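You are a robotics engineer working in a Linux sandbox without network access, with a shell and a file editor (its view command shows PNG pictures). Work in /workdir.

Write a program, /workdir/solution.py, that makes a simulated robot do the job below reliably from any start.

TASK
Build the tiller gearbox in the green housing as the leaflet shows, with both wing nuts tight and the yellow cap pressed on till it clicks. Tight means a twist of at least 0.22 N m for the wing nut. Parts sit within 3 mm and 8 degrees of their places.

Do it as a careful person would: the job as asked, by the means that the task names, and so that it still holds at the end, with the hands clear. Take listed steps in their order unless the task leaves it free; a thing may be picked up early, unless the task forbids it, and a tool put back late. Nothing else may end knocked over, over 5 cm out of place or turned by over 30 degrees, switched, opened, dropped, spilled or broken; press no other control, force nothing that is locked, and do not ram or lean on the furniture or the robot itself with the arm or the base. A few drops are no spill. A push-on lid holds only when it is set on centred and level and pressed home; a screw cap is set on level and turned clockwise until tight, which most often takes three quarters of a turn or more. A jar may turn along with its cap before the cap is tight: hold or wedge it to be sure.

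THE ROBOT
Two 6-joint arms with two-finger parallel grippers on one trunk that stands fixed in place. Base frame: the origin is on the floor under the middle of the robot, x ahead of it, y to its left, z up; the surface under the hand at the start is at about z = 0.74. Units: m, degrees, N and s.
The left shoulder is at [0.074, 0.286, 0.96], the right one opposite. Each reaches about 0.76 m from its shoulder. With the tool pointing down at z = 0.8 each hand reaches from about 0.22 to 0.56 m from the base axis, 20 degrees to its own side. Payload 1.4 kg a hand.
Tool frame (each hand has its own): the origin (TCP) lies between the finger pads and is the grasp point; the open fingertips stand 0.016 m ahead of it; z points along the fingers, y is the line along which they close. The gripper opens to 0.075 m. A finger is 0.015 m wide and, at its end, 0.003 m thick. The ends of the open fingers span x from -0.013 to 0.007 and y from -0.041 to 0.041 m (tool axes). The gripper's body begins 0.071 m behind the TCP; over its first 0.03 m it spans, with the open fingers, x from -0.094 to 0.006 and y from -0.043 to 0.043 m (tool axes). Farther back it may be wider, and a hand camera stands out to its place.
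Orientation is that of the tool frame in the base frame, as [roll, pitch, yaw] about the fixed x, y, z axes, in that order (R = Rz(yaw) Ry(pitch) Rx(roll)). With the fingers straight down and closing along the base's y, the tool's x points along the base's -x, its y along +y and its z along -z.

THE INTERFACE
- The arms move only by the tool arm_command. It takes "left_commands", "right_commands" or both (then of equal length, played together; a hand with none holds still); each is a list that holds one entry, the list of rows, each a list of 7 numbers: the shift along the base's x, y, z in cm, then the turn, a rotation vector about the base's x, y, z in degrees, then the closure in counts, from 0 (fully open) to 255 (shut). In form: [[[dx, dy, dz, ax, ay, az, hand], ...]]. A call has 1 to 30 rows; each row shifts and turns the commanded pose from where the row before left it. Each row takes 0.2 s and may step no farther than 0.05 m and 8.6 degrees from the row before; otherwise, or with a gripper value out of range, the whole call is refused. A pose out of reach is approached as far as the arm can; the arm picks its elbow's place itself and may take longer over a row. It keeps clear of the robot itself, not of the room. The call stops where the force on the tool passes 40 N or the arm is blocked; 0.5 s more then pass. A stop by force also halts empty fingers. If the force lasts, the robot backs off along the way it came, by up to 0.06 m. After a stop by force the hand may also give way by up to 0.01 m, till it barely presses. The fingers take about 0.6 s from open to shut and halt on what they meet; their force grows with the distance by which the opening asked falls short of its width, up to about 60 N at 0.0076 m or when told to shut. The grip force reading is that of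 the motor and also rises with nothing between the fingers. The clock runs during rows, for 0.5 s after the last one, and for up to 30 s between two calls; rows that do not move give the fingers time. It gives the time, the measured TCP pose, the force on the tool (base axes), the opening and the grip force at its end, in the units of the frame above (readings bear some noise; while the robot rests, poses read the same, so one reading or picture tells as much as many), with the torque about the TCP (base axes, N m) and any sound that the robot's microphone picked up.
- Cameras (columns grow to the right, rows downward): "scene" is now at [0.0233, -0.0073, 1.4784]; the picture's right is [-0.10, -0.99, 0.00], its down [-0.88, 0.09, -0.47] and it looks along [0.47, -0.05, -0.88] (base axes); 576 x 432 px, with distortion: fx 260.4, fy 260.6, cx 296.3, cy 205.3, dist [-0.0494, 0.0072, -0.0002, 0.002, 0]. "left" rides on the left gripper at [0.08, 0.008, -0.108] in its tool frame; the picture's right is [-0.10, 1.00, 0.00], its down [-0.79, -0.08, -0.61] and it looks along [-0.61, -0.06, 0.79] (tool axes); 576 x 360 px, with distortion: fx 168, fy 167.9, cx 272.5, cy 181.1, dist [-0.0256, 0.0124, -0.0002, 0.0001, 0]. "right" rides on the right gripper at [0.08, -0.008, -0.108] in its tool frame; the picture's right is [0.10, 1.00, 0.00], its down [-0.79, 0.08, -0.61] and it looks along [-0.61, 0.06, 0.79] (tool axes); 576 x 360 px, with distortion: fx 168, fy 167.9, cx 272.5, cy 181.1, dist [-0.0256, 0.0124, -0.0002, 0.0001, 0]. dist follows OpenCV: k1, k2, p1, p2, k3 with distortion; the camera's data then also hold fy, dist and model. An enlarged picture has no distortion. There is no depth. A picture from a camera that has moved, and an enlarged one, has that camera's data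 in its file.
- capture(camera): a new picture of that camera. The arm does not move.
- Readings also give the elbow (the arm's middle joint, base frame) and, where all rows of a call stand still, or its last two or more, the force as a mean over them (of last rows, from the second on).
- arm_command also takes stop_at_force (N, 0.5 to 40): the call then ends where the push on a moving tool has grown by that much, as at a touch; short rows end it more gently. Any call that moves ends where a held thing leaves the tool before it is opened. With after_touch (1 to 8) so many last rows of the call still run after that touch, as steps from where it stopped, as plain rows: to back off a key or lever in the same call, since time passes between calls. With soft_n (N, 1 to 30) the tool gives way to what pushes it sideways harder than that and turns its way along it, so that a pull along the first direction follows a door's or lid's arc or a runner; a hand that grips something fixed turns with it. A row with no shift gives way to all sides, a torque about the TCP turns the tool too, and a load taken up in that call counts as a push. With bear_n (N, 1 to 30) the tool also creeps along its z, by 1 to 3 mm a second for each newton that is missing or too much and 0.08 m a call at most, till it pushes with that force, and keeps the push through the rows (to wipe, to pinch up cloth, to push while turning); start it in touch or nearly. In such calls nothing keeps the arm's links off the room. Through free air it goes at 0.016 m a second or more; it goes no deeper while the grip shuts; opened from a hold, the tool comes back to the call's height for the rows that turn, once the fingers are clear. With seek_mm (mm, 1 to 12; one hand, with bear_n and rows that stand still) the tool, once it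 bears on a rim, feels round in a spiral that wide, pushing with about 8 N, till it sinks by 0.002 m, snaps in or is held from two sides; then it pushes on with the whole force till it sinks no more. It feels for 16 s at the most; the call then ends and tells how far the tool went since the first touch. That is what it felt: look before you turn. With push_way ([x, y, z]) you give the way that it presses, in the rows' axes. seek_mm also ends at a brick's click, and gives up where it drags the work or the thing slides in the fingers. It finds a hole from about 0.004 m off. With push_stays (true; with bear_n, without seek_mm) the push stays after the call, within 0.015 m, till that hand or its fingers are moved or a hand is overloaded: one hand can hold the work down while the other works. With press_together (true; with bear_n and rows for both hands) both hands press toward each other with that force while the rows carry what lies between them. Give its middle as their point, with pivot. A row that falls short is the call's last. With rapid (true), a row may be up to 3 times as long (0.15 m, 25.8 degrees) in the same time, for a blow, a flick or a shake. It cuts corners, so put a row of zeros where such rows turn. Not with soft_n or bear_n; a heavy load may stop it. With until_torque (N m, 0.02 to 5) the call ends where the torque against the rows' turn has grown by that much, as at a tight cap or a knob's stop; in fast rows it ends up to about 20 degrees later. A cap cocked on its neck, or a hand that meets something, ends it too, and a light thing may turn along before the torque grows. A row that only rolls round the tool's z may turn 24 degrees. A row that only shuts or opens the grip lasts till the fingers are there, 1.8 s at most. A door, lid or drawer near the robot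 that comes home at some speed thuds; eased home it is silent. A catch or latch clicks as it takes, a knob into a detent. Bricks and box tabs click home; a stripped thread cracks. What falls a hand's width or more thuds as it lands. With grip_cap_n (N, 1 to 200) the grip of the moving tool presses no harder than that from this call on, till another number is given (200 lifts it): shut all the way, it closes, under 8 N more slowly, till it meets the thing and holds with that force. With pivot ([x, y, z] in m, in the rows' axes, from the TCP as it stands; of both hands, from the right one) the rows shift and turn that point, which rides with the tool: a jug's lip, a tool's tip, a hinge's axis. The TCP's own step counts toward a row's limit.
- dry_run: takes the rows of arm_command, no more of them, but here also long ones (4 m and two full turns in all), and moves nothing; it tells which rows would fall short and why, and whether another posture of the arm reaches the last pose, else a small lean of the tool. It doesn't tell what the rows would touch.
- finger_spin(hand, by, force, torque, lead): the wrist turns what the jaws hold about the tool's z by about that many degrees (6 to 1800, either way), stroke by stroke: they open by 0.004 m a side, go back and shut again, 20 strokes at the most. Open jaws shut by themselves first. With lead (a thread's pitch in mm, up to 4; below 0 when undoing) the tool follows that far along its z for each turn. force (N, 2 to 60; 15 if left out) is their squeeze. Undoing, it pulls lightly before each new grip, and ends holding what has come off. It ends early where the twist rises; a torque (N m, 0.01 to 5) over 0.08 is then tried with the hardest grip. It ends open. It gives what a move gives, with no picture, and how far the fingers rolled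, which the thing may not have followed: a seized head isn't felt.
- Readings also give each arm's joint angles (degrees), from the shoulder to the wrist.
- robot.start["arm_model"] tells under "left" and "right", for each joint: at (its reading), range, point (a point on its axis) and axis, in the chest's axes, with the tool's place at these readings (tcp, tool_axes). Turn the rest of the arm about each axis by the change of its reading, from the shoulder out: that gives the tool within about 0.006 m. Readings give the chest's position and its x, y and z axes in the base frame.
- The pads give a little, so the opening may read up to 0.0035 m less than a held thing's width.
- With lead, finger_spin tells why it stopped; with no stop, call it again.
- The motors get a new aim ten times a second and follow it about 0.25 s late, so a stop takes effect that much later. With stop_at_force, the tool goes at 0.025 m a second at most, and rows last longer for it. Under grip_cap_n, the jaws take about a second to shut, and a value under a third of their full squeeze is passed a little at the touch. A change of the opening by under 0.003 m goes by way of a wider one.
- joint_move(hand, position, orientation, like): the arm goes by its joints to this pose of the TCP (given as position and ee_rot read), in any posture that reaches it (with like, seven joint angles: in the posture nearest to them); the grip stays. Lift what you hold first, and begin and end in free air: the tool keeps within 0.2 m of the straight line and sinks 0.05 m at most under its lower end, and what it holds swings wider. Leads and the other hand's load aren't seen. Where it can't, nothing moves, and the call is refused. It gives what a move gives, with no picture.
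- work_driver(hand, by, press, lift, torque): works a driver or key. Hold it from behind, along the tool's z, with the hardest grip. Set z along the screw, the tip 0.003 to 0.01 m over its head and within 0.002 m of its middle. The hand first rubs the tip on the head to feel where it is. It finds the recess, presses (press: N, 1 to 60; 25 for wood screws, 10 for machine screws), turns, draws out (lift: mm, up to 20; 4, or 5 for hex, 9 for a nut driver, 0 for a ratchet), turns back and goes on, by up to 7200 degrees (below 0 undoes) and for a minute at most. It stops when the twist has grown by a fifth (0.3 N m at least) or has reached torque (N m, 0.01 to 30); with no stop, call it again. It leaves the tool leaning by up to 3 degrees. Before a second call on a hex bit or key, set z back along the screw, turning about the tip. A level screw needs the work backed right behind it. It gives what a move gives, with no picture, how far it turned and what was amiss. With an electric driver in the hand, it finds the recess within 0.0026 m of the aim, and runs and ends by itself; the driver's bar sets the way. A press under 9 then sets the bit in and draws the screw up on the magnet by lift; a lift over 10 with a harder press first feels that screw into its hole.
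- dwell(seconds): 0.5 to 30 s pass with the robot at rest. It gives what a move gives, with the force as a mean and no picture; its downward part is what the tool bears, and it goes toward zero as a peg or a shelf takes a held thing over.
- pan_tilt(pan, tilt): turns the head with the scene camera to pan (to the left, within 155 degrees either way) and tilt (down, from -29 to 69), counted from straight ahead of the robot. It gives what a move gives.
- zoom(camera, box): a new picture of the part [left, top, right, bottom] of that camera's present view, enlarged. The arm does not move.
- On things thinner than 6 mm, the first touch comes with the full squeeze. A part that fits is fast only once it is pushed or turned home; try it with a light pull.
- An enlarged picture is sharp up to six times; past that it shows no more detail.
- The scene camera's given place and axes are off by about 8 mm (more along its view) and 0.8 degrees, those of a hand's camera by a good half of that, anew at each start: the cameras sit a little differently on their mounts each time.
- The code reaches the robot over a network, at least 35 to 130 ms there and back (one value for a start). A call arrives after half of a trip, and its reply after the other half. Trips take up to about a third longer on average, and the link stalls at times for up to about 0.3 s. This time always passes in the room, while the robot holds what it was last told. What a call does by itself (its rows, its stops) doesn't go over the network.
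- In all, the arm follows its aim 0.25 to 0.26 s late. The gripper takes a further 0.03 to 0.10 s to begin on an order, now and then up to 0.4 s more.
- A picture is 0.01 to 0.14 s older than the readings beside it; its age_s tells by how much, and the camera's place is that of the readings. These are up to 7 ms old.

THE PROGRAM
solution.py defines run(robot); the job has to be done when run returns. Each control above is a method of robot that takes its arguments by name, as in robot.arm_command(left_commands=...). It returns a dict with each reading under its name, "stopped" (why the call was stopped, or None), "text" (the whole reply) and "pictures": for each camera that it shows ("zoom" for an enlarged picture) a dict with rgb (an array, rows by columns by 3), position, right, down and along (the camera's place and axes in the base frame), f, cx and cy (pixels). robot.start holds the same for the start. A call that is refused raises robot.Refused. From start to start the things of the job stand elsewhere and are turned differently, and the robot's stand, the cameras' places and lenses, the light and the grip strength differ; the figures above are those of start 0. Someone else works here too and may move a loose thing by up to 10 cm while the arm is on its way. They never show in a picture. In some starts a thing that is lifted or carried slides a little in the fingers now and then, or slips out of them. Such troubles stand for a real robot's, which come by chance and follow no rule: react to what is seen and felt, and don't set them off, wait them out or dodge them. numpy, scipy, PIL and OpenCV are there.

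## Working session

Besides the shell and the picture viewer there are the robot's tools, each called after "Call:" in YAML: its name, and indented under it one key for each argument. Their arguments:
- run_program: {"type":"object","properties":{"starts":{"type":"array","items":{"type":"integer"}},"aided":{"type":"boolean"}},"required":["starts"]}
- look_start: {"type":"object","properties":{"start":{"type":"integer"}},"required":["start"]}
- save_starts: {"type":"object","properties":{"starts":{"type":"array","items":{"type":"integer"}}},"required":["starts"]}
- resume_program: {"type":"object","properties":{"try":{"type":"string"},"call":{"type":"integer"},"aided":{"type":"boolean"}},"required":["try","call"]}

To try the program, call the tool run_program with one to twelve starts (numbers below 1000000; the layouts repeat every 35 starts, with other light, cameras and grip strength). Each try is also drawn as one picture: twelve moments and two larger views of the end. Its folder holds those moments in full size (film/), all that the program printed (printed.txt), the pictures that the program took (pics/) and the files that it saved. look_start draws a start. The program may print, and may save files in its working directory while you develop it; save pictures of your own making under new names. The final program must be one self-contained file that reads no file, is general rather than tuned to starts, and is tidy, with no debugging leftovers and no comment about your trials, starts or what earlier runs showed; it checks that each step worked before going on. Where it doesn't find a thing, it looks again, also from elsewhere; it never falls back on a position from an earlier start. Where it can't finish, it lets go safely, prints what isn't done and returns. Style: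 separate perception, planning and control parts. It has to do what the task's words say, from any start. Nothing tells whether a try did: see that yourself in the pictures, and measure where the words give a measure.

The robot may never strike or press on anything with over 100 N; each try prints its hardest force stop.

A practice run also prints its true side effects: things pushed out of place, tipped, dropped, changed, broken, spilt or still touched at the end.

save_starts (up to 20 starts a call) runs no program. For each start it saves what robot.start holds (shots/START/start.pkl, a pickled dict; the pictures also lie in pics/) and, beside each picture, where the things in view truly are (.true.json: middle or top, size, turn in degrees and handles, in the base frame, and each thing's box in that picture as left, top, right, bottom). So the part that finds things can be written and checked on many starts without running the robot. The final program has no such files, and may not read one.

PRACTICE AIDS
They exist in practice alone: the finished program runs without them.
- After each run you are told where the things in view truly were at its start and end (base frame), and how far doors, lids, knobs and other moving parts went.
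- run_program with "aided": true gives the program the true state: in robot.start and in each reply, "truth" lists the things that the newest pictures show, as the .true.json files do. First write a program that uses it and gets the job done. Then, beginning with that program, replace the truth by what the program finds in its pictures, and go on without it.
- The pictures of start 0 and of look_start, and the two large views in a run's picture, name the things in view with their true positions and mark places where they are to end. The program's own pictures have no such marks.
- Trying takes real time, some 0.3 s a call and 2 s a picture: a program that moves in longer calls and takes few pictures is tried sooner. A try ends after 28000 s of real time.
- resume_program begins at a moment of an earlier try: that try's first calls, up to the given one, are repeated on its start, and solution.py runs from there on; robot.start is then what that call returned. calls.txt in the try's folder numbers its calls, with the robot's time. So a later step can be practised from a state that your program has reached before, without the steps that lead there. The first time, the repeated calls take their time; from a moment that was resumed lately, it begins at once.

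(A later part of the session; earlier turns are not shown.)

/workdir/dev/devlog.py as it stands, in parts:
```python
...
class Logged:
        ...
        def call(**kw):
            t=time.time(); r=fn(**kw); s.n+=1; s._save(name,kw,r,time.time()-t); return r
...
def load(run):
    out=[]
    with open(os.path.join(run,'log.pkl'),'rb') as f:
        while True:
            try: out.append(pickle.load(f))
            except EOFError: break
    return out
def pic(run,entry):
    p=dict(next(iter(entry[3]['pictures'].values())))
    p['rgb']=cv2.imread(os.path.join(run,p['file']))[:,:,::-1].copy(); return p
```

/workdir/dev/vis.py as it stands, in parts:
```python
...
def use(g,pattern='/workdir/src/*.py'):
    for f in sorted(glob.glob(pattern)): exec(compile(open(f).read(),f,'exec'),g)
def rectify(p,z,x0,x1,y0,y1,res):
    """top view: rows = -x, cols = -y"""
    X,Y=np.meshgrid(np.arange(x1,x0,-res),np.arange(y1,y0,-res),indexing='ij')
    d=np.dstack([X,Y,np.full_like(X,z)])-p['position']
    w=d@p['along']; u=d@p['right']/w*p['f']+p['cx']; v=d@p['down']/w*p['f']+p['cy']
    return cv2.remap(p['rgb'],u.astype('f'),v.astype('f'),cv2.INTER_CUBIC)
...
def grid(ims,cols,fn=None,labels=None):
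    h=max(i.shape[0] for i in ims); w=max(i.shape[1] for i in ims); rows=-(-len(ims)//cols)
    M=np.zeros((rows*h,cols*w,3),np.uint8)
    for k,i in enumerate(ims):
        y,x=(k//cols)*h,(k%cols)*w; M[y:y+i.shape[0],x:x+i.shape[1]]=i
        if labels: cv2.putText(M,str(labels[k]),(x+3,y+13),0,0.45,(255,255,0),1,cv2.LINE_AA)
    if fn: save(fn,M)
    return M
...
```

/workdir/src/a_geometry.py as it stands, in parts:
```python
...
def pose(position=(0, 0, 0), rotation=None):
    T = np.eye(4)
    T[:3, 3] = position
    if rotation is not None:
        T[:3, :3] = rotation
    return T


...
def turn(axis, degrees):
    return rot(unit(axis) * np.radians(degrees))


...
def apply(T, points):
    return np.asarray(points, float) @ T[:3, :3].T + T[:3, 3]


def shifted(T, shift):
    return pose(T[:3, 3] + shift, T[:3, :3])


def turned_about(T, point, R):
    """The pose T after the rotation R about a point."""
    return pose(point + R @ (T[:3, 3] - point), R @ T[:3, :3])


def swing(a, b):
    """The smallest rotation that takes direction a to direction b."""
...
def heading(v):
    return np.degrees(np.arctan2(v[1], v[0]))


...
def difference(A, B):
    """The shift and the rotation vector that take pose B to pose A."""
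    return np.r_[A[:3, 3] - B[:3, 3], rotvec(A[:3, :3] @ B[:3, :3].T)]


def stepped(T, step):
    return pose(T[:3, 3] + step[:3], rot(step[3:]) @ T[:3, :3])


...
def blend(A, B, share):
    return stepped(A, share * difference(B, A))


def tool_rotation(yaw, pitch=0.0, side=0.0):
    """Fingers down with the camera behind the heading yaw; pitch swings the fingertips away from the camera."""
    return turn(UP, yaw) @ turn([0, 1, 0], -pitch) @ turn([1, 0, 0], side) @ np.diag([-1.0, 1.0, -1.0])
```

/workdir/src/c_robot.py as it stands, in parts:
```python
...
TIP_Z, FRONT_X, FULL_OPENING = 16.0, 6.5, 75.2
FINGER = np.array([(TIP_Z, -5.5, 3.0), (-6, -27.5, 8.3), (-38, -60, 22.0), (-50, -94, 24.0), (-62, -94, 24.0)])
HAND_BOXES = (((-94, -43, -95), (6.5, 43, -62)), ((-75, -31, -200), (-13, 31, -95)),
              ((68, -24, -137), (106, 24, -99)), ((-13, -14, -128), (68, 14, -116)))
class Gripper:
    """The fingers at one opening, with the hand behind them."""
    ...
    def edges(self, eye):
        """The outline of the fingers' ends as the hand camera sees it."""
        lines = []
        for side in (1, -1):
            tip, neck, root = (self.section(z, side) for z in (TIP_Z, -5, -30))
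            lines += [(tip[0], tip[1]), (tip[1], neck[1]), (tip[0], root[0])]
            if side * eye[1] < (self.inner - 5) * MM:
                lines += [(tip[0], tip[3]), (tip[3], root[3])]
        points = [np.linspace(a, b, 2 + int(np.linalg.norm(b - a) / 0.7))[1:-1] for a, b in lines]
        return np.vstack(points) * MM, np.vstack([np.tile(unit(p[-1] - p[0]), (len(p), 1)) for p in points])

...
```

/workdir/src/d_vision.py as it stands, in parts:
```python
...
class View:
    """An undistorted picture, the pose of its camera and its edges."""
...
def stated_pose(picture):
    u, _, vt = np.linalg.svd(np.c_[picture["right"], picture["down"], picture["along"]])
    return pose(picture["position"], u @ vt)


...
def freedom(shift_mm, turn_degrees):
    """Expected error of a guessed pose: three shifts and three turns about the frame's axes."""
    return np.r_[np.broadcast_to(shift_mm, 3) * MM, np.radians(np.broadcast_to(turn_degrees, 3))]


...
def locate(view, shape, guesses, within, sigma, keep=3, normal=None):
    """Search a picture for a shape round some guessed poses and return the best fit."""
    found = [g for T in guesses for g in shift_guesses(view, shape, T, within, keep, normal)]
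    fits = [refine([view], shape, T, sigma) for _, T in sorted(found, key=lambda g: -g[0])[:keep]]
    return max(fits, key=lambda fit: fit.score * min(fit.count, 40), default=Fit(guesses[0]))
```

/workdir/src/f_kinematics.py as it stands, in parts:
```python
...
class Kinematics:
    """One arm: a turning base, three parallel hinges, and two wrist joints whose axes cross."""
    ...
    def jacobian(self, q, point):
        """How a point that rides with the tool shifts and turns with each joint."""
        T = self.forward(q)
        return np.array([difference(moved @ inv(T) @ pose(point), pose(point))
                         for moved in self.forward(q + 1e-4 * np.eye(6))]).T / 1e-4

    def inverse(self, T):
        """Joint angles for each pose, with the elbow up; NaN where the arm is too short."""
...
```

View /workdir/view/f.png

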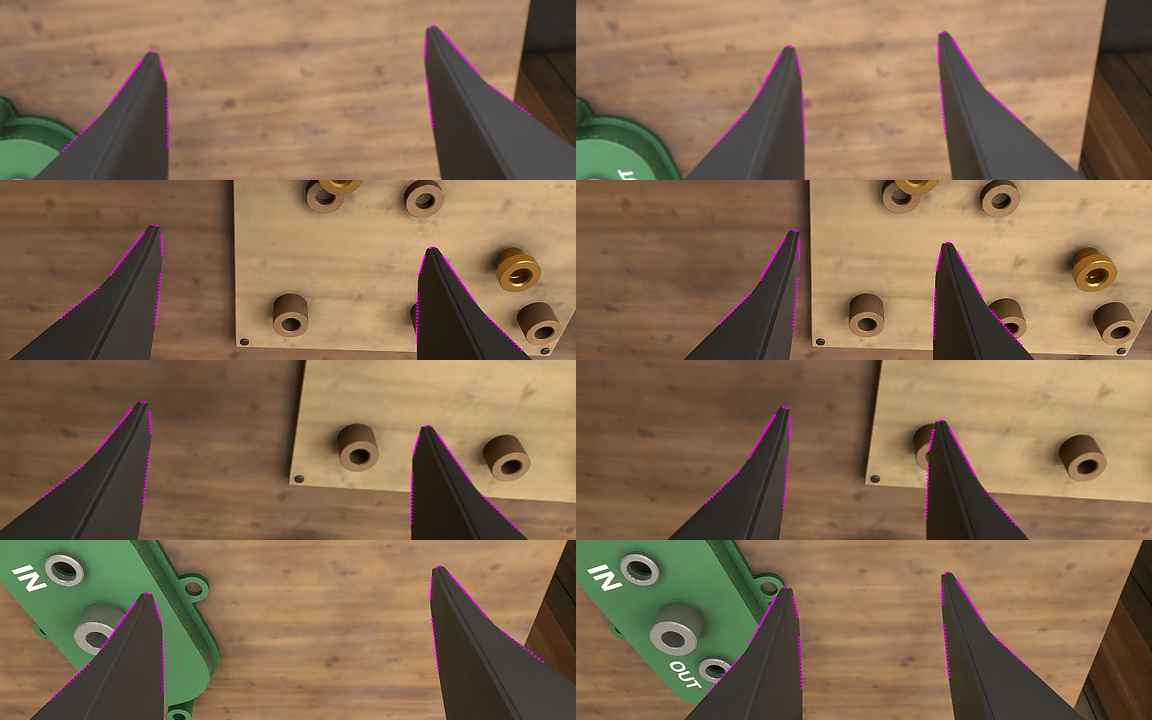

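```bash
cd /workdir; python3 - <<'E'
s=open('src/c_robot.py').read()
s=s.replace('''FINGER = np.array([(TIP_Z, -5.5, 3.0), (-6, -27.5, 8.3), (-38, -60, 22.0), (-50, -94, 24.0), (-62, -94, 24.0)])
''','''FINGER = np.array([(TIP_Z, -5.0, 3.0), (-9, -28.5, 7.3), (-38, -58, 20.0), (-50, -94, 24.0), (-62, -94, 24.0)])
FINGER_OUTLINE = np.array([[(6.3, 3.62, 11.5), (6.3, 6.98, -8)], [(6.3, 8.24, -13), (6.3, 13.17, -25)],
                           [(3, 0.1, 16), (-4, 0.1, 16)], [(-8, 0.1, 12.58), (-18, 0.1, 1.58)],
                           [(6.45, 0.6, 15.5), (6.72, 2.6, 15.5)]])
''')
a=s.index('        """The outline of the fingers'); b=s.index('        points = [np.linspace(a, b, 2 +')
s=s[:a]+'''        """The outline of the open fingers' ends as the hand camera sees it."""
        lines = [(line + [0, self.inner, 0]) * [1, side, 1] for side in (1, -1) for line in FINGER_OUTLINE]
'''+s[b:]
s=s.replace("np.linalg.norm(b - a) / 0.7))[1:-1]","np.linalg.norm(b - a) / 0.5))")
open('src/c_robot.py','w').write(s)
E
cat runs/003_start2/solution.py; ls runs/003_start2/pics | grep png | tr '\n' ' '; cat runs/003_start2/calls.txt | cut -c1-150 | head -20
```

```text
import numpy as np, time, pickle, os, sys
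def goto(robot,r,tl,tr):
    dl=(np.array(tl)-r['left_position'])*100; dr=(np.array(tr)-r['right_position'])*100
    n=int(max(np.linalg.norm(dl),np.linalg.norm(dr))/3)+1
    return robot.arm_command(left_commands=[[list(dl/n)+[0,0,0,0]]*n],right_commands=[[list(dr/n)+[0,0,0,0]]*n])
def run(robot):
    t0=time.time()
    r=goto(robot,robot.start,[0.12,0.56,1.03],[0.12,-0.58,1.03])
    print(r['stopped'],r['left_position'],r['right_position'],time.time()-t0)
    r=robot.pan_tilt(pan=0,tilt=62)
    r=robot.capture(camera='scene')
    p=r['pictures']['scene']; log=[r]
    def proj(P):
        d=np.array(P)-p['position']; return np.array([d@p['right'],d@p['down']])/(d@p['along'])*p['f']+[p['cx'],p['cy']]
    for x in (0.29,0.58):
        for y in (0.4,0.08,-0.2,-0.48):
            c=proj([x,y,0.76]); h=p['f']*0.215
            t=time.time()
            r=robot.zoom(camera='scene',box=[float(c[0]-h),float(c[1]-h),float(c[0]+h),float(c[1]+h)])
            log.append(r)
    print(r['pictures']['zoom']['rgb'].shape,r['pictures']['zoom']['f'],time.time()-t,time.time()-t0,os.getcwd())
    for r in log:
        for q in r['pictures'].values(): q.pop('rgb')
    pickle.dump(log,open('log.pkl','wb'))
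000_left.png 000_right.png 000_scene.png 004_scene.png 005_zoom.png 006_zoom.png 007_zoom.png 008_zoom.png 009_zoom.png 010_zoom.png 011_zoom.png 012_zoom.png 1 4.0 s arm_command
2 5.2 s pan_tilt
3 5.2 s capture
4 5.3 s zoom
5 5.4 s zoom
6 5.5 s zoom
7 5.6 s zoom
8 5.7 s zoom
9 5.7 s zoom
10 5.8 s zoom
11 5.9 s zoom
```

```bash
cd /workdir; rm -f view/*; cat > dev/t1.py <<'E'
from vis import *
import pickle
use(globals())
ims=[]
for s in (2,4,11,15,18,5):
    run=f'runs/003_start{s}'; log=pickle.load(open(run+'/log.pkl','rb')); M=None
    for k,r in enumerate(log[1:]):
        p=dict(r['pictures']['zoom']); p['rgb']=cv2.imread(f'{run}/pics/{5+k:03d}_zoom.png')[:,:,::-1].copy()
        im=rectify(p,0.745,0.12,0.92,-0.66,0.6,0.0014); M=im if M is None else np.where(im.min(2,keepdims=True)>M.min(2,keepdims=True),im,M) if False else np.where((M.sum(2,keepdims=True)==0)|(cv2.erode((M.sum(2)>0).astype('u1'),np.ones((5,5)))[...,None]==0),np.maximum(im,M),M)
    ims.append(M)
grid(ims,2,'view/f.png',(2,4,11,15,18,5))
E
python3 dev/t1.py
```

```text
[ WARN:0@5.627] global loadsave.cpp:275 findDecoder imread_('runs/003_start18/pics/012_zoom.png'): can't open/read file: check file path/integrity
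Traceback (most recent call last):
  File "/workdir/dev/t1.py", line 8, in <module>
    p=dict(r['pictures']['zoom']); p['rgb']=cv2.imread(f'{run}/pics/{5+k:03d}_zoom.png')[:,:,::-1].copy()
                                            ~~~~~~~~~~~~~~~~~~~~~~~~~~~~~~~~~~~~~~~~~~~~^^^^^^^^^^
TypeError: 'NoneType' object is not subscriptable
```

View /workdir/view/f.png

```text
The path /workdir/view/f.png does not exist. Please provide a valid path.
```

```bash
cd /workdir; cat > src/h_arm.py <<'E'


# ======================================================================================
# Control: cameras and arms
# ======================================================================================

class Trouble(Exception):
    """A step did not go as planned; the message says how."""


class Camera:
    """Takes enlarged pictures of places in the room."""

    def __init__(self, robot, name, picture):
        self.robot, self.name = robot, name
        self.f, self.centre = picture["f"], np.array([picture["cx"], picture["cy"]])
        self.size = np.array(picture["rgb"].shape[1::-1], float)

    def zoom(self, camera_pose, point, half_width):
        """A picture round a point, at least half_width wide to each side of it."""
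        p = apply(inv(camera_pose), point)
        half = np.clip(self.f * half_width / max(p[2], 0.03), self.size[0] / 13, self.size[0] / 3) * self.size / self.size[0]
        slope = p[:2] / max(p[2], 0.03)
        middle = np.clip(slope * (1 - 0.03 * min(slope @ slope, 2)) * self.f + self.centre, half, self.size - half)
        box = np.r_[middle - half, middle + half].tolist()
        return self.robot.zoom(camera=self.name, box=box)["pictures"]["zoom"]


class Head:
    """The scene camera, held in one direction."""

    def __init__(self, robot):
        robot.pan_tilt(pan=0, tilt=62)
        picture = robot.capture(camera="scene")["pictures"]["scene"]
        self.camera, self.pose = Camera(robot, "scene", picture), stated_pose(picture)

    def look(self, point, half_width):
        return View(self.camera.zoom(self.pose, point, half_width), self.pose)

    def level(self, T):
        """Correct the camera's pose so that a thing seen at T stands level on the table; returns its pose then."""
        seen = inv(self.pose) @ T
        self.pose = turned_about(self.pose, self.pose[:3, 3], swing(T[:3, 2], UP))
        along = self.pose[:3, 2]
        self.pose = shifted(self.pose, along * (TABLE_Z - (self.pose @ seen)[2, 3]) / along[2])
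        return self.pose @ seen


class Arm:
    """One arm. Poses given to it are true ones: it learns from pictures how far its joints are from their readings."""

    ROW_SHIFT, ROW_TURN, ROW_JOINT = 0.035, 7.5, 6.0
    JOINT_DOUBT, JOINT_DRIFT = np.radians([1, 1, 1.5, 2, 2, 2]), np.radians([0.15, 0.15, 0.2, 0.25, 0.25, 0.4])

    def __init__(self, robot, side):
        start = robot.start
        self.robot, self.side = robot, side
        self.kinematics = Kinematics(start["arm_model"][side], start["chest position"])
        self.camera = Camera(robot, side, start["pictures"][side])
        self.offsets, self.doubt = np.zeros(6), np.diag(self.JOINT_DOUBT ** 2)
        self.closure, self.bias = 0, np.zeros(6)
        self.note(start)
        self.aim = self.read
        self.stated_mount = inv(self.read) @ stated_pose(start["pictures"][side])
        self.mount = self.stated_mount

    def note(self, reply):
        rotation = Rotation.from_euler("xyz", reply[self.side + "_ee_rot"], degrees=True).as_matrix()
        self.read = pose(reply[self.side + "_position"], rotation)
        self.joints = np.radians(reply[self.side + "_joint angles"])[Kinematics.JOINTS]
        self.opening = reply[self.side + "_gripper_width"]
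        self.force = np.array(reply[self.side + "_ft_force"])
        self.torque = np.array(reply[self.side + "_ft_torque"])

    @property
    def T(self):
        """Where the tool truly is."""
        forward = self.kinematics.forward
        return forward(self.joints + self.offsets) @ inv(forward(self.joints)) @ self.read

    def solve(self, T):
        """The joint readings at which the tool truly has each pose."""
        return self.kinematics.inverse(T) - self.offsets

    def reading_for(self, T):
        q = self.solve(T)
        if np.isnan(q).any():
            raise Trouble("a pose is out of reach")
        return self.kinematics.forward(q)

    # ---------------------------------------------------------------- pictures

    def look(self, point, half_width):
        picture = self.camera.zoom(self.T @ self.mount, point, half_width)
        self.read = stated_pose(picture) @ inv(self.stated_mount)
        view = View(picture, self.T @ self.mount)
        view.blockers = [(Gripper(self.opening), self.T)]
        return view

    def calibrate(self):
        """Find how the camera sits on the hand, from the open fingers."""
        view = self.look(apply(self.T, [0, 0, 0]), 0.07)
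        fingers = view.blockers.pop()[0]
        view.pose = self.stated_mount
        fit = locate(view, fingers, [shifted(np.eye(4), self.mount[:3, 2] * d * MM) for d in (-6, 0, 6)], 0.012,
                     freedom(5, 0.4), keep=4)
        if fit.score > 0.45:
            self.mount = inv(fit.T) @ self.stated_mount
        return fit.score > 0.45

    def reconcile(self, expected, seen, doubt):
        """Share the gap between a thing's expected and seen pose out between the joints' offsets and the thing.

        `doubt` is how unsure the expected pose was. Returns the rigid motion that corrects all that was just seen.
        """
        before = self.T
        self.doubt = self.doubt + np.diag(self.JOINT_DRIFT ** 2)
        J = self.kinematics.jacobian(self.joints + self.offsets, seen[:3, 3])
        gain = self.doubt @ J.T @ np.linalg.inv(J @ self.doubt @ J.T + np.diag(doubt ** 2))
        self.offsets = self.offsets + gain @ difference(expected, seen)
        self.doubt = (np.eye(6) - gain @ J) @ self.doubt
        return self.T @ inv(before)

    # ---------------------------------------------------------------- motion

    def send(self, aims, closure=None, **options):
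        """Play rows that lead through the given commanded poses; returns the reply of the last call."""
        self.closure = self.closure if closure is None else closure
        for first in range(0, len(aims), 30):
            rows = []
            for aim in aims[first:first + 30]:
                step = difference(aim, self.aim)
                rows.append([*(step[:3] * 100).tolist(), *np.degrees(step[3:]).tolist(), self.closure])
                self.aim = aim
            reply = self.robot.arm_command(**{self.side + "_commands": [rows]}, **options)
            self.note(reply)
            short = "out of reach" in reply["text"]
            if reply["stopped"] or short or "bear_n" in options or "soft_n" in options:
                self.aim = stepped(self.read, self.bias)
            if short:
                raise Trouble("the arm fell short of a pose")
            if reply["stopped"]:
                break
        return reply

    def rows_through(self, readings, pace=1.0):
        """Commanded poses, a row apart, on straight lines through poses given as readings."""
        aims, last = [], self.aim
        for target in (stepped(T, self.bias) for T in readings):
            shift, angle = gap(target, last)
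            n = max(1, int(np.ceil(max(shift / self.ROW_SHIFT, angle / self.ROW_TURN) / pace)))
            aims += [blend(last, target, (k + 1) / n) for k in range(n)]
            last = target
        return aims

    def move(self, path, pace=1.0, rest=0, closure=None):
        """Go through true poses in free air and then rest for some rows."""
        aims = self.rows_through([self.reading_for(T) for T in path], pace)
        reply = self.send(aims + aims[-1:] * rest, closure)
        if reply["stopped"]:
            raise Trouble("the arm was stopped: " + str(reply["stopped"]))

    def settle(self, T, within=1.0 * MM, degrees=0.7, point=(0, 0, 0), tries=5):
        """Work against the joints' friction until a point of the tool is where the pose T puts it."""
        for attempt in range(tries):
            miss = np.linalg.norm(apply(T, point) - apply(self.T, point))
            if miss < within and gap(T, self.T)[1] < degrees:
                return True
            step = difference(self.reading_for(T), self.read) * (0.9 if attempt == 0 else 0.7)
            self.bias = difference(stepped(self.aim, step), self.reading_for(T))
            self.move([T], pace=0.3)
        return np.linalg.norm(apply(T, point) - apply(self.T, point)) < 2 * within

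    def set_opening(self, opening, **options):
        """Open the fingers to a width, or shut them on what lies between them if it is zero."""
        self.send([self.aim], closure_for(opening), **options)


def closure_for(opening):
    return int(np.clip(round(255 * (1 - opening / (FULL_OPENING * MM))), 0, 255))
E
cat > solution.py <<'E'
import sys,json
sys.path.insert(0,'/workdir/dev')
from devlog import Logged
import vis
vis.use(globals())
def run(robot):
    robot=Logged(robot); out=open('out.txt','w')
    arms=[Arm(robot,s) for s in ('left','right')]
    for a in arms:
        s=1 if a.side=='left' else -1
        goal=pose((0.1,s*0.5,1.0),tool_rotation(s*70))
        q0,q1=a.joints,a.solve(goal); n=int(np.abs(np.degrees(q1-q0)).max()/6)+1
        a.move(list(a.kinematics.forward(np.linspace(q0,q1,n+1)[1:])),rest=1)
        print(a.side,np.degrees(a.joints).round(),(a.T[:3,3]-goal[:3,3])/MM,a.calibrate(),(a.mount-a.stated_mount)[:3,3]/MM,file=out)
    head=Head(robot)
    v=head.look([0.43,-0.03,0.77],0.25)
    f=locate(v,HOUSING,[pose((0.43,-0.03,0.74),turn(UP,-90))],0.15,freedom(10,2),normal=UP)
    head.look(f.T[:3,3]+[0,0,0.02],0.15)
    head.look([0.45,0.28,0.75],0.36); head.look([0.45,-0.3,0.75],0.36)
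    for x in (0.25,0.44,0.65):
        for y in (0.21,-0.02,-0.25,-0.48): head.look([x,y,0.76],0.16)
    print(f.score,f.T[:3,3],heading(f.T[:3,0]),file=out); out.close()
E
```

```text
(no output)
```

Call:
run_program:
  starts: [0,1,2,3,4,5,6,7,8,9,10,11]
  aided: true

```text
start 0: the program ran to its end; ended at 13 s after 22 calls; force stops 0; side effects: none; picture: runs/007_start0/film.png
truly, at the start (base frame, m): flanged bush middle [0.613, -0.437, 0.751], turned -56.0 degrees; flanged bush middle [0.378, -0.419, 0.76], turned -111.0 degrees; flanged bush middle [0.444, -0.296, 0.76], turned -59.0 degrees; input pinion middle [0.557, -0.012, 0.78], turned -153.0 degrees; double gear middle [0.497, -0.174, 0.772], turned 179.0 degrees; output gear middle [0.305, -0.421, 0.793], turned 76.0 degrees; dowel pin middle [0.317, -0.194, 0.752], turned 98.0 degrees; dowel pin middle [0.339, -0.307, 0.761], turned -165.0 degrees; red housing gasket middle [0.3, 0.23, 0.758], turned -90.0 degrees; gear cover middle [0.541, 0.228, 0.761], turned -177.0 degrees; wing nut middle [0.232, -0.143, 0.749], turned 73.0 degrees; wing nut middle [0.559, -0.254, 0.749], turned -111.0 degrees; yellow blanking cap middle [0.498, -0.052, 0.751], turned -104.0 degrees
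truly, at the end (base frame, m): flanged bush middle [0.613, -0.437, 0.751], turned -56.0 degrees; flanged bush middle [0.378, -0.419, 0.76], turned -111.0 degrees; flanged bush middle [0.444, -0.296, 0.76], turned -59.0 degrees; input pinion middle [0.557, -0.012, 0.78], turned -153.0 degrees; double gear middle [0.497, -0.174, 0.772], turned 179.0 degrees; output gear middle [0.305, -0.421, 0.793], turned 76.0 degrees; dowel pin middle [0.317, -0.194, 0.752], turned 98.0 degrees; dowel pin middle [0.339, -0.307, 0.761], turned -165.0 degrees; red housing gasket middle [0.3, 0.23, 0.758], turned -90.0 degrees; gear cover middle [0.541, 0.228, 0.761], turned -177.0 degrees; wing nut middle [0.232, -0.143, 0.749], turned 73.0 degrees; wing nut middle [0.559, -0.254, 0.749], turned -111.0 degrees; yellow blanking cap middle [0.498, -0.052, 0.751], turned -104.0 degrees

start 1: the program ran to its end; ended at 16 s after 22 calls; force stops 0; side effects: none; picture: runs/007_start1/film.png
truly, at the start (base frame, m): flanged bush middle [0.552, -0.137, 0.76], turned -148.0 degrees; flanged bush middle [0.345, 0.089, 0.751], turned -139.0 degrees; flanged bush middle [0.604, 0.125, 0.751], turned 69.0 degrees; input pinion middle [0.284, -0.159, 0.78], turned -104.0 degrees; double gear middle [0.464, -0.061, 0.772], turned -137.0 degrees; output gear middle [0.442, -0.187, 0.793], turned 119.0 degrees; dowel pin middle [0.347, -0.2, 0.761], turned 57.0 degrees; dowel pin middle [0.451, -0.387, 0.752], turned 59.0 degrees; red housing gasket middle [0.35, 0.38, 0.758], turned -90.0 degrees; gear cover middle [0.572, 0.417, 0.761], turned 99.0 degrees; wing nut middle [0.358, -0.027, 0.749], turned 12.0 degrees; wing nut middle [0.619, -0.103, 0.749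], turned 95.0 degrees; yellow blanking cap middle [0.365, -0.346, 0.746], turned 68.0 degrees
truly, at the end (base frame, m): flanged bush middle [0.552, -0.137, 0.76], turned -148.0 degrees; flanged bush middle [0.345, 0.089, 0.751], turned -139.0 degrees; flanged bush middle [0.604, 0.125, 0.751], turned 69.0 degrees; input pinion middle [0.284, -0.159, 0.78], turned -104.0 degrees; double gear middle [0.464, -0.061, 0.772], turned -137.0 degrees; output gear middle [0.442, -0.187, 0.793], turned 119.0 degrees; dowel pin middle [0.347, -0.2, 0.761], turned 57.0 degrees; dowel pin middle [0.451, -0.387, 0.752], turned 59.0 degrees; red housing gasket middle [0.35, 0.38, 0.758], turned -90.0 degrees; gear cover middle [0.572, 0.417, 0.761], turned 99.0 degrees; wing nut middle [0.358, -0.027, 0.749], turned 12.0 degrees; wing nut middle [0.619, -0.103, 0.749], turned 95.0 degrees; yellow blanking cap middle [0.365, -0.346, 0.746], turned 68.0 degrees

start 2: the program ran to its end; ended at 13 s after 22 calls; force stops 0; side effects: none; picture: runs/007_start2/film.png
truly, at the start (base frame, m): flanged bush middle [0.308, -0.131, 0.751], turned 79.0 degrees; flanged bush middle [0.521, -0.263, 0.76], turned 128.0 degrees; flanged bush middle [0.431, -0.216, 0.76], turned 136.0 degrees; input pinion middle [0.459, -0.272, 0.789], turned 132.0 degrees; double gear middle [0.391, -0.438, 0.772], turned -142.0 degrees; output gear middle [0.507, -0.1, 0.775], turned 167.0 degrees; dowel pin middle [0.376, -0.103, 0.76], turned -29.0 degrees; red housing gasket middle [0.3, 0.28, 0.758], turned -90.0 degrees; gear cover middle [0.615, 0.347, 0.761], turned 72.0 degrees; wing nut middle [0.294, 0.043, 0.749], turned 161.0 degrees; wing nut middle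 [0.294, -0.026, 0.749], turned 129.0 degrees; yellow blanking cap middle [0.581, -0.178, 0.745], turned 58.0 degrees
truly, at the end (base frame, m): flanged bush middle [0.308, -0.131, 0.751], turned 79.0 degrees; flanged bush middle [0.521, -0.263, 0.76], turned 128.0 degrees; flanged bush middle [0.431, -0.216, 0.76], turned 136.0 degrees; input pinion middle [0.459, -0.272, 0.789], turned 132.0 degrees; double gear middle [0.391, -0.438, 0.772], turned -142.0 degrees; output gear middle [0.507, -0.1, 0.775], turned 167.0 degrees; dowel pin middle [0.376, -0.103, 0.76], turned -29.0 degrees; dowel pin middle [0.658, -0.333, 0.752], turned -91.0 degrees; red housing gasket middle [0.3, 0.28, 0.758], turned -90.0 degrees; gear cover middle [0.615, 0.347, 0.761], turned 72.0 degrees; wing nut middle [0.294, 0.043, 0.749], turned 161.0 degrees; wing nut middle [0.294, -0.026, 0.749], turned 129.0 degrees; yellow blanking cap middle [0.581, -0.178, 0.745], turned 58.0 degrees

start 3: the program ran to its end; ended at 13 s after 22 calls; force stops 0; side effects: none; picture: runs/007_start3/film.png
truly, at the start (base frame, m): flanged bush middle [0.577, -0.163, 0.751], turned 148.0 degrees; flanged bush middle [0.42, -0.213, 0.76], turned -21.0 degrees; flanged bush middle [0.238, 0.105, 0.751], turned -171.0 degrees; input pinion middle [0.273, -0.276, 0.789], turned 74.0 degrees; double gear middle [0.562, 0.056, 0.772], turned -11.0 degrees; output gear middle [0.325, -0.099, 0.784], turned 46.0 degrees; dowel pin middle [0.227, 0.029, 0.752], turned 83.0 degrees; dowel pin middle [0.208, -0.032, 0.752], turned 30.0 degrees; red housing gasket middle [0.3, 0.33, 0.758], turned -90.0 degrees; gear cover middle [0.493, 0.335, 0.761], turned -106.0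 degrees; wing nut middle [0.285, 0.033, 0.749], turned -97.0 degrees; wing nut middle [0.287, 0.127, 0.749], turned 48.0 degrees; yellow blanking cap middle [0.646, -0.269, 0.745], turned -89.0 degrees; gearbox leaflet middle [0.733, 0.053, 0.873], turned -86.0 degrees
truly, at the end (base frame, m): flanged bush middle [0.577, -0.163, 0.751], turned 148.0 degrees; flanged bush middle [0.42, -0.213, 0.76], turned -21.0 degrees; flanged bush middle [0.238, 0.105, 0.751], turned -171.0 degrees; input pinion middle [0.273, -0.276, 0.789], turned 74.0 degrees; double gear middle [0.562, 0.056, 0.772], turned -11.0 degrees; output gear middle [0.325, -0.099, 0.784], turned 46.0 degrees; dowel pin middle [0.227, 0.029, 0.752], turned 83.0 degrees; dowel pin middle [0.208, -0.032, 0.752], turned 30.0 degrees; red housing gasket middle [0.3, 0.33, 0.758], turned -90.0 degrees; gear cover middle [0.493, 0.335, 0.761], turned -106.0 degrees; wing nut middle [0.285, 0.033, 0.749], turned -97.0 degrees; wing nut middle [0.287, 0.127, 0.749], turned 48.0 degrees; yellow blanking cap middle [0.646, -0.269, 0.745], turned -89.0 degrees

start 4: the program ran to its end; ended at 16 s after 22 calls; force stops 0; side effects: none; picture: runs/007_start4/film.png
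truly, at the start (base frame, m): flanged bush middle [0.379, -0.407, 0.76], turned -18.0 degrees; flanged bush middle [0.186, -0.138, 0.751], turned 47.0 degrees; flanged bush middle [0.551, -0.493, 0.751], turned -46.0 degrees; input pinion middle [0.507, -0.076, 0.78], turned -159.0 degrees; double gear middle [0.344, -0.51, 0.772], turned 99.0 degrees; output gear middle [0.499, -0.294, 0.784], turned 91.0 degrees; dowel pin middle [0.317, -0.218, 0.745], turned -176.0 degrees; red housing gasket middle [0.25, 0.23, 0.758], turned -90.0 degrees; gear cover middle [0.446, 0.15, 0.761], turned 167.0 degrees; wing nut middle [0.245, -0.024, 0.749], turned 158.0 degrees; wing nut middle [0.267, -0.148, 0.749], turned 74.0 degrees; yellow blanking cap middle [0.259, -0.226, 0.753], turned -97.0 degrees
truly, at the end (base frame, m): flanged bush middle [0.379, -0.407, 0.76], turned -18.0 degrees; flanged bush middle [0.186, -0.138, 0.751], turned 47.0 degrees; flanged bush middle [0.551, -0.493, 0.751], turned -46.0 degrees; input pinion middle [0.507, -0.076, 0.78], turned -159.0 degrees; double gear middle [0.344, -0.51, 0.772], turned 99.0 degrees; output gear middle [0.499, -0.294, 0.784], turned 91.0 degrees; dowel pin middle [0.317, -0.218, 0.745], turned -176.0 degrees; red housing gasket middle [0.25, 0.23, 0.758], turned -90.0 degrees; gear cover middle [0.446, 0.15, 0.761], turned 167.0 degrees; wing nut middle [0.245, -0.024, 0.749], turned 158.0 degrees; wing nut middle [0.267, -0.148, 0.749], turned 74.0 degrees; yellow blanking cap middle [0.259, -0.226, 0.753], turned -97.0 degrees

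start 5: the program ran to its end; ended at 14 s after 22 calls; force stops 0; side effects: none; picture: runs/007_start5/film.png
truly, at the start (base frame, m): flanged bush middle [0.254, -0.284, 0.76], turned 166.0 degrees; flanged bush middle [0.574, 0.013, 0.751], turned -97.0 degrees; flanged bush middle [0.25, -0.081, 0.751], turned 118.0 degrees; input pinion middle [0.549, 0.073, 0.78], turned 128.0 degrees; double gear middle [0.246, -0.445, 0.772], turned 99.0 degrees; output gear middle [0.429, -0.258, 0.793], turned 68.0 degrees; dowel pin middle [0.48, -0.091, 0.752], turned -177.0 degrees; dowel pin middle [0.327, -0.312, 0.761], turned -56.0 degrees; red housing gasket middle [0.25, 0.33, 0.758], turned -90.0 degrees; gear cover middle [0.453, 0.306, 0.761], turned -85.0 degrees; wing nut middle [0.514, -0.045, 0.749], turned -134.0 degrees; wing nut middle [0.373, -0.122, 0.749], turned -164.0 degrees; yellow blanking cap middle [0.344, -0.209, 0.754], turned -74.0 degrees
truly, at the end (base frame, m): flanged bush middle [0.254, -0.284, 0.76], turned 166.0 degrees; flanged bush middle [0.574, 0.013, 0.751], turned -97.0 degrees; flanged bush middle [0.25, -0.081, 0.751], turned 118.0 degrees; input pinion middle [0.549, 0.073, 0.78], turned 128.0 degrees; double gear middle [0.246, -0.445, 0.772], turned 99.0 degrees; output gear middle [0.429, -0.258, 0.793], turned 68.0 degrees; dowel pin middle [0.48, -0.091, 0.752], turned -177.0 degrees; dowel pin middle [0.327, -0.312, 0.761], turned -56.0 degrees; red housing gasket middle [0.25, 0.33, 0.758], turned -90.0 degrees; gear cover middle [0.453, 0.306, 0.761], turned -85.0 degrees; wing nut middle [0.514, -0.045, 0.749], turned -134.0 degrees; wing nut middle [0.373, -0.122, 0.749], turned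 -164.0 degrees; yellow blanking cap middle [0.344, -0.209, 0.754], turned -74.0 degrees

start 6: the program ran to its end; ended at 15 s after 22 calls; force stops 0; side effects: none; picture: runs/007_start6/film.png
truly, at the start (base frame, m): flanged bush middle [0.594, -0.339, 0.751], turned 77.0 degrees; flanged bush middle [0.359, -0.354, 0.76], turned -63.0 degrees; flanged bush middle [0.471, -0.433, 0.76], turned -112.0 degrees; input pinion middle [0.568, -0.224, 0.78], turned -169.0 degrees; double gear middle [0.452, -0.366, 0.781], turned 175.0 degrees; output gear middle [0.378, -0.192, 0.793], turned -53.0 degrees; dowel pin middle [0.538, -0.451, 0.761], turned -145.0 degrees; dowel pin middle [0.35, -0.31, 0.761], turned 168.0 degrees; red housing gasket middle [0.3, 0.23, 0.758], turned -90.0 degrees; gear cover middle [0.551, 0.287, 0.761], turned 74.0 degrees; wing nut middle [0.597, -0.028, 0.749], turned 15.0 degrees; wing nut middle [0.256, 0.023, 0.749], turned -154.0 degrees; yellow blanking cap middle [0.605, -0.427, 0.745], turned -21.0 degrees
truly, at the end (base frame, m): flanged bush middle [0.594, -0.339, 0.751], turned 77.0 degrees; flanged bush middle [0.359, -0.354, 0.76], turned -63.0 degrees; flanged bush middle [0.471, -0.433, 0.76], turned -112.0 degrees; input pinion middle [0.568, -0.224, 0.78], turned -169.0 degrees; double gear middle [0.452, -0.366, 0.781], turned 175.0 degrees; output gear middle [0.378, -0.192, 0.793], turned -53.0 degrees; dowel pin middle [0.538, -0.451, 0.761], turned -145.0 degrees; dowel pin middle [0.35, -0.31, 0.761], turned 168.0 degrees; red housing gasket middle [0.3, 0.23, 0.758], turned -90.0 degrees; gear cover middle [0.551, 0.287, 0.761], turned 74.0 degrees; wing nut middle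 [0.597, -0.028, 0.749], turned 15.0 degrees; wing nut middle [0.256, 0.023, 0.749], turned -154.0 degrees; yellow blanking cap middle [0.605, -0.427, 0.745], turned -21.0 degrees

start 7: the program ran to its end; ended at 16 s after 22 calls; force stops 0; side effects: none; picture: runs/007_start7/film.png
truly, at the start (base frame, m): flanged bush middle [0.292, -0.237, 0.76], turned -51.0 degrees; flanged bush middle [0.22, 0.008, 0.751], turned -19.0 degrees; flanged bush middle [0.203, -0.325, 0.751], turned 126.0 degrees; input pinion middle [0.376, -0.22, 0.789], turned 152.0 degrees; double gear middle [0.339, -0.399, 0.781], turned -168.0 degrees; output gear middle [0.569, -0.399, 0.784], turned 129.0 degrees; dowel pin middle [0.503, -0.083, 0.752], turned -67.0 degrees; dowel pin middle [0.463, -0.113, 0.752], turned -102.0 degrees; red housing gasket middle [0.25, 0.28, 0.758], turned -90.0 degrees; gear cover middle [0.466, 0.341, 0.761], turned 17.0 degrees; wing nut middle [0.515, 0.059, 0.749], turned -68.0 degrees; wing nut middle [0.196, -0.045, 0.749], turned 12.0 degrees; yellow blanking cap middle [0.531, -0.013, 0.745], turned -23.0 degrees
truly, at the end (base frame, m): flanged bush middle [0.292, -0.237, 0.76], turned -51.0 degrees; flanged bush middle [0.22, 0.008, 0.751], turned -19.0 degrees; flanged bush middle [0.203, -0.325, 0.751], turned 126.0 degrees; input pinion middle [0.376, -0.22, 0.789], turned 152.0 degrees; double gear middle [0.339, -0.399, 0.781], turned -168.0 degrees; output gear middle [0.569, -0.399, 0.784], turned 129.0 degrees; red housing gasket middle [0.25, 0.28, 0.758], turned -90.0 degrees; gear cover middle [0.466, 0.341, 0.761], turned 17.0 degrees; wing nut middle [0.515, 0.059, 0.749], turned -68.0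 degrees; wing nut middle [0.196, -0.045, 0.749], turned 12.0 degrees; yellow blanking cap middle [0.531, -0.013, 0.745], turned -23.0 degrees

start 8: the program ran to its end; ended at 14 s after 22 calls; force stops 0; side effects: none; picture: runs/007_start8/film.png
truly, at the start (base frame, m): flanged bush middle [0.304, -0.421, 0.751], turned 158.0 degrees; flanged bush middle [0.517, -0.285, 0.76], turned -34.0 degrees; flanged bush middle [0.322, -0.305, 0.76], turned 39.0 degrees; input pinion middle [0.237, -0.121, 0.78], turned -66.0 degrees; double gear middle [0.553, 0.02, 0.772], turned 176.0 degrees; output gear middle [0.359, -0.22, 0.793], turned 23.0 degrees; dowel pin middle [0.356, -0.124, 0.752], turned -130.0 degrees; red housing gasket middle [0.299, 0.333, 0.758], turned -91.0 degrees; gear cover middle [0.521, 0.355, 0.761], turned -79.0 degrees; wing nut middle [0.283, 0.103, 0.749], turned 160.0 degrees; wing nut middle [0.298, -0.054, 0.749], turned 135.0 degrees; yellow blanking cap middle [0.637, -0.312, 0.745], turned 151.0 degrees
truly, at the end (base frame, m): flanged bush middle [0.304, -0.421, 0.751], turned 158.0 degrees; flanged bush middle [0.517, -0.285, 0.76], turned -34.0 degrees; flanged bush middle [0.322, -0.305, 0.76], turned 39.0 degrees; input pinion middle [0.237, -0.121, 0.78], turned -66.0 degrees; double gear middle [0.553, 0.02, 0.772], turned 176.0 degrees; output gear middle [0.359, -0.22, 0.793], turned 23.0 degrees; dowel pin middle [0.356, -0.124, 0.752], turned -130.0 degrees; red housing gasket middle [0.299, 0.333, 0.758], turned -91.0 degrees; gear cover middle [0.521, 0.355, 0.761], turned -79.0 degrees; wing nut middle [0.283, 0.103, 0.749], turned 160.0 degrees; wing nut middle [0.298, -0.054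, 0.749], turned 135.0 degrees; yellow blanking cap middle [0.637, -0.312, 0.745], turned 151.0 degrees

start 9: the program ran to its end; ended at 13 s after 22 calls; force stops 0; side effects: none; picture: runs/007_start9/film.png
truly, at the start (base frame, m): flanged bush middle [0.286, 0.077, 0.751], turned 16.0 degrees; flanged bush middle [0.363, -0.166, 0.751], turned -84.0 degrees; flanged bush middle [0.439, -0.185, 0.76], turned 117.0 degrees; input pinion middle [0.459, 0.153, 0.78], turned -37.0 degrees; double gear middle [0.445, -0.41, 0.781], turned 94.0 degrees; output gear middle [0.56, -0.133, 0.784], turned -153.0 degrees; dowel pin middle [0.527, -0.465, 0.752], turned 178.0 degrees; dowel pin middle [0.611, -0.269, 0.752], turned 145.0 degrees; red housing gasket middle [0.299, 0.282, 0.758], turned -91.0 degrees; gear cover middle [0.528, 0.353, 0.761], turned 95.0 degrees; wing nut middle [0.251, -0.166, 0.749], turned 35.0 degrees; wing nut middle [0.572, 0.059, 0.749], turned -152.0 degrees; yellow blanking cap middle [0.382, -0.336, 0.754], turned 126.0 degrees
truly, at the end (base frame, m): flanged bush middle [0.286, 0.077, 0.751], turned 16.0 degrees; flanged bush middle [0.363, -0.166, 0.751], turned -84.0 degrees; flanged bush middle [0.439, -0.185, 0.76], turned 117.0 degrees; input pinion middle [0.459, 0.153, 0.78], turned -37.0 degrees; double gear middle [0.445, -0.41, 0.781], turned 94.0 degrees; output gear middle [0.56, -0.133, 0.784], turned -153.0 degrees; dowel pin middle [0.527, -0.465, 0.752], turned 178.0 degrees; dowel pin middle [0.611, -0.269, 0.752], turned 145.0 degrees; red housing gasket middle [0.299, 0.282, 0.758], turned -91.0 degrees; gear cover middle [0.528, 0.353, 0.761], turned 95.0 degrees; wing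 nut middle [0.251, -0.166, 0.749], turned 35.0 degrees; wing nut middle [0.572, 0.059, 0.749], turned -152.0 degrees; yellow blanking cap middle [0.382, -0.336, 0.754], turned 126.0 degrees

start 10: the program ran to its end; ended at 13 s after 22 calls; force stops 0; side effects: none; picture: runs/007_start10/film.png
truly, at the start (base frame, m): flanged bush middle [0.274, -0.161, 0.751], turned 167.0 degrees; flanged bush middle [0.67, -0.266, 0.751], turned -166.0 degrees; flanged bush middle [0.605, -0.135, 0.751], turned -119.0 degrees; input pinion middle [0.302, -0.028, 0.78], turned 53.0 degrees; double gear middle [0.393, -0.206, 0.772], turned 166.0 degrees; output gear middle [0.45, -0.319, 0.793], turned -155.0 degrees; dowel pin middle [0.643, -0.038, 0.752], turned 145.0 degrees; dowel pin middle [0.649, -0.445, 0.752], turned 94.0 degrees; red housing gasket middle [0.35, 0.23, 0.758], turned -90.0 degrees; gear cover middle [0.583, 0.173, 0.761], turned 86.0 degrees; wing nut middle [0.463, 0.108, 0.749], turned 118.0 degrees; wing nut middle [0.39, 0.081, 0.749], turned -122.0 degrees; yellow blanking cap middle [0.599, -0.249, 0.751], turned 44.0 degrees
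truly, at the end (base frame, m): flanged bush middle [0.274, -0.161, 0.751], turned 167.0 degrees; flanged bush middle [0.67, -0.266, 0.751], turned -166.0 degrees; flanged bush middle [0.605, -0.135, 0.751], turned -119.0 degrees; input pinion middle [0.302, -0.028, 0.78], turned 53.0 degrees; double gear middle [0.393, -0.206, 0.772], turned 166.0 degrees; output gear middle [0.45, -0.319, 0.793], turned -155.0 degrees; dowel pin middle [0.643, -0.038, 0.752], turned 145.0 degrees; dowel pin middle [0.649, -0.445, 0.752], turned 94.0 degrees; red housing gasket middle [0.35, 0.23, 0.758], turned -90.0 degrees; gear cover middle [0.583, 0.173, 0.761], turned 86.0 degrees; wing nut middle [0.463, 0.108, 0.749], turned 118.0 degrees; wing nut middle [0.39, 0.081, 0.749], turned -122.0 degrees; yellow blanking cap middle [0.599, -0.249, 0.751], turned 44.0 degrees

start 11: the program ran to its end; ended at 13 s after 22 calls; force stops 0; side effects: none; picture: runs/007_start11/film.png
truly, at the start (base frame, m): flanged bush middle [0.402, -0.181, 0.76], turned 39.0 degrees; flanged bush middle [0.499, -0.22, 0.76], turned 6.0 degrees; flanged bush middle [0.643, -0.168, 0.751], turned -121.0 degrees; input pinion middle [0.31, -0.041, 0.78], turned 42.0 degrees; double gear middle [0.595, -0.343, 0.772], turned -76.0 degrees; output gear middle [0.513, -0.11, 0.784], turned -13.0 degrees; dowel pin middle [0.264, -0.203, 0.752], turned -54.0 degrees; dowel pin middle [0.491, -0.323, 0.761], turned 176.0 degrees; red housing gasket middle [0.35, 0.33, 0.758], turned -90.0 degrees; gear cover middle [0.546, 0.315, 0.761], turned -91.0 degrees; wing nut middle [0.327, 0.063, 0.749], turned -145.0 degrees; wing nut middle [0.494, 0.177, 0.749], turned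 178.0 degrees; yellow blanking cap middle [0.313, -0.337, 0.752], turned 50.0 degrees
truly, at the end (base frame, m): flanged bush middle [0.402, -0.181, 0.76], turned 39.0 degrees; flanged bush middle [0.499, -0.22, 0.76], turned 6.0 degrees; flanged bush middle [0.643, -0.168, 0.751], turned -121.0 degrees; input pinion middle [0.31, -0.041, 0.78], turned 42.0 degrees; double gear middle [0.595, -0.343, 0.772], turned -76.0 degrees; output gear middle [0.513, -0.11, 0.784], turned -13.0 degrees; dowel pin middle [0.264, -0.203, 0.752], turned -54.0 degrees; dowel pin middle [0.491, -0.323, 0.761], turned 176.0 degrees; red housing gasket middle [0.35, 0.33, 0.758], turned -90.0 degrees; gear cover middle [0.546, 0.315, 0.761], turned -91.0 degrees; wing nut middle [0.327, 0.063, 0.749], turned -145.0 degrees; wing nut middle [0.494, 0.177, 0.749], turned 178.0 degrees; yellow blanking cap middle [0.313, -0.337, 0.752], turned 50.0 degrees
```

```bash
cd /workdir; rm -f view/*
for s in 0 1 2 3 4 5 6 7 8 9 10 11; do cat runs/007_start$s/out.txt | sed 's/\[[^]]*\]//' | tr '\n' ' ' | cut -c1-230; echo; done; cat > dev/t1.py <<'E'
from vis import *
ims=[]
for s in range(12):
    run=f'runs/007_start{s}'; L=load(run); Z=[e for e in L if e[1]=='zoom'][-16:]
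    a=rectify(pic(run,Z[2]),0.745,0.14,0.86,0,0.6,0.0025); b=rectify(pic(run,Z[3]),0.745,0.14,0.86,-0.65,0,0.0025)
    ims.append(np.hstack([a,b]))
grid(ims,3,'view/f.png',range(12))
E
python3 dev/t1.py
```

```text
left  [ 1.1  0.9 -0.6] True [-1.393 -1.394 -3.731] right  [ 0.8 -0.5 -0.3] True [ 2.895 -0.391  0.489] 0.8222885930293372  -89.43070931072214 

left  [0.7 0.4 0.8] True [ 0.728  0.611 -0.195] right  [ 1.7 -2.9  1.7] True [ 3.133 -4.125 -0.499] 0.7988768081941447  -89.48056986157752 

left  [ 0.2  0.1 -1.1] True [1.525 4.711 1.483] right  [1.1 0.4 0.4] True [ 3.968 -2.752 -3.334] 0.8271621682198612  -90.30915051571846 

left  [0.9 0.6 0.5] True [-4.279  2.759  1.834] right  [-0.3 -1.3 -0.6] True [-2.644  5.599  1.153] 0.833389066641924  -90.06192297531742 

left  [ 1.2  1.2 -0.2] True [-2.759  0.651  2.965] right  [ 1.1 -0.9  1.2] True [-12.347   4.054   9.839] 0.807195174867905  -90.07319269063233 

left  [1.5 0.2 0.7] True [-3.355 -2.134  6.695] right  [-0.9  1.1  0.9] True [-0.747  1.731  8.086] 0.8384891088166844  -89.54544631631273 

left  [2.7 0.2 0.1] True [ 2.13  -2.401 -3.558] right  [ 0.1 -2.1 -0.2] True [ 0.185 -1.428 -7.593] 0.8182425681038339  -89.89576674645997 

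left  [-0.8  0.7  0.5] True [-4.595 -2.215  3.204] right  [1.1 0.  0.8] True [0.527 0.681 2.46 ] 0.8198712251978015  -89.90127362659871 

left  [1.  1.7 0.2] True [10.28   2.227 -1.821] right  [ 0.7 -3.1  0.3] True [-3.295  1.715  5.459] 0.8117083642625758  -89.43774266332775 

left  [-0.6 -2.2  0. ] True [-5.456  5.636  2.743] right  [-0.1 -0.1  0.1] True [ 2.537  0.373 -3.648] 0.8251649450219753  -90.3728230386663 

left  [1.5 0.2 0.2] True [0.283 3.495 0.747] right  [ 0.8 -1.   0.9] True [-2.674  3.483  2.963] 0.8148318339923083  -90.00573597136624 

left  [ 1.3  1.  -0.7] True [-2.206  1.564  0.745] right  [-0.1 -0.5 -0.2] True [-0.694 -0.797 -0.088] 0.8231598914183107  -90.06628793726085 
```

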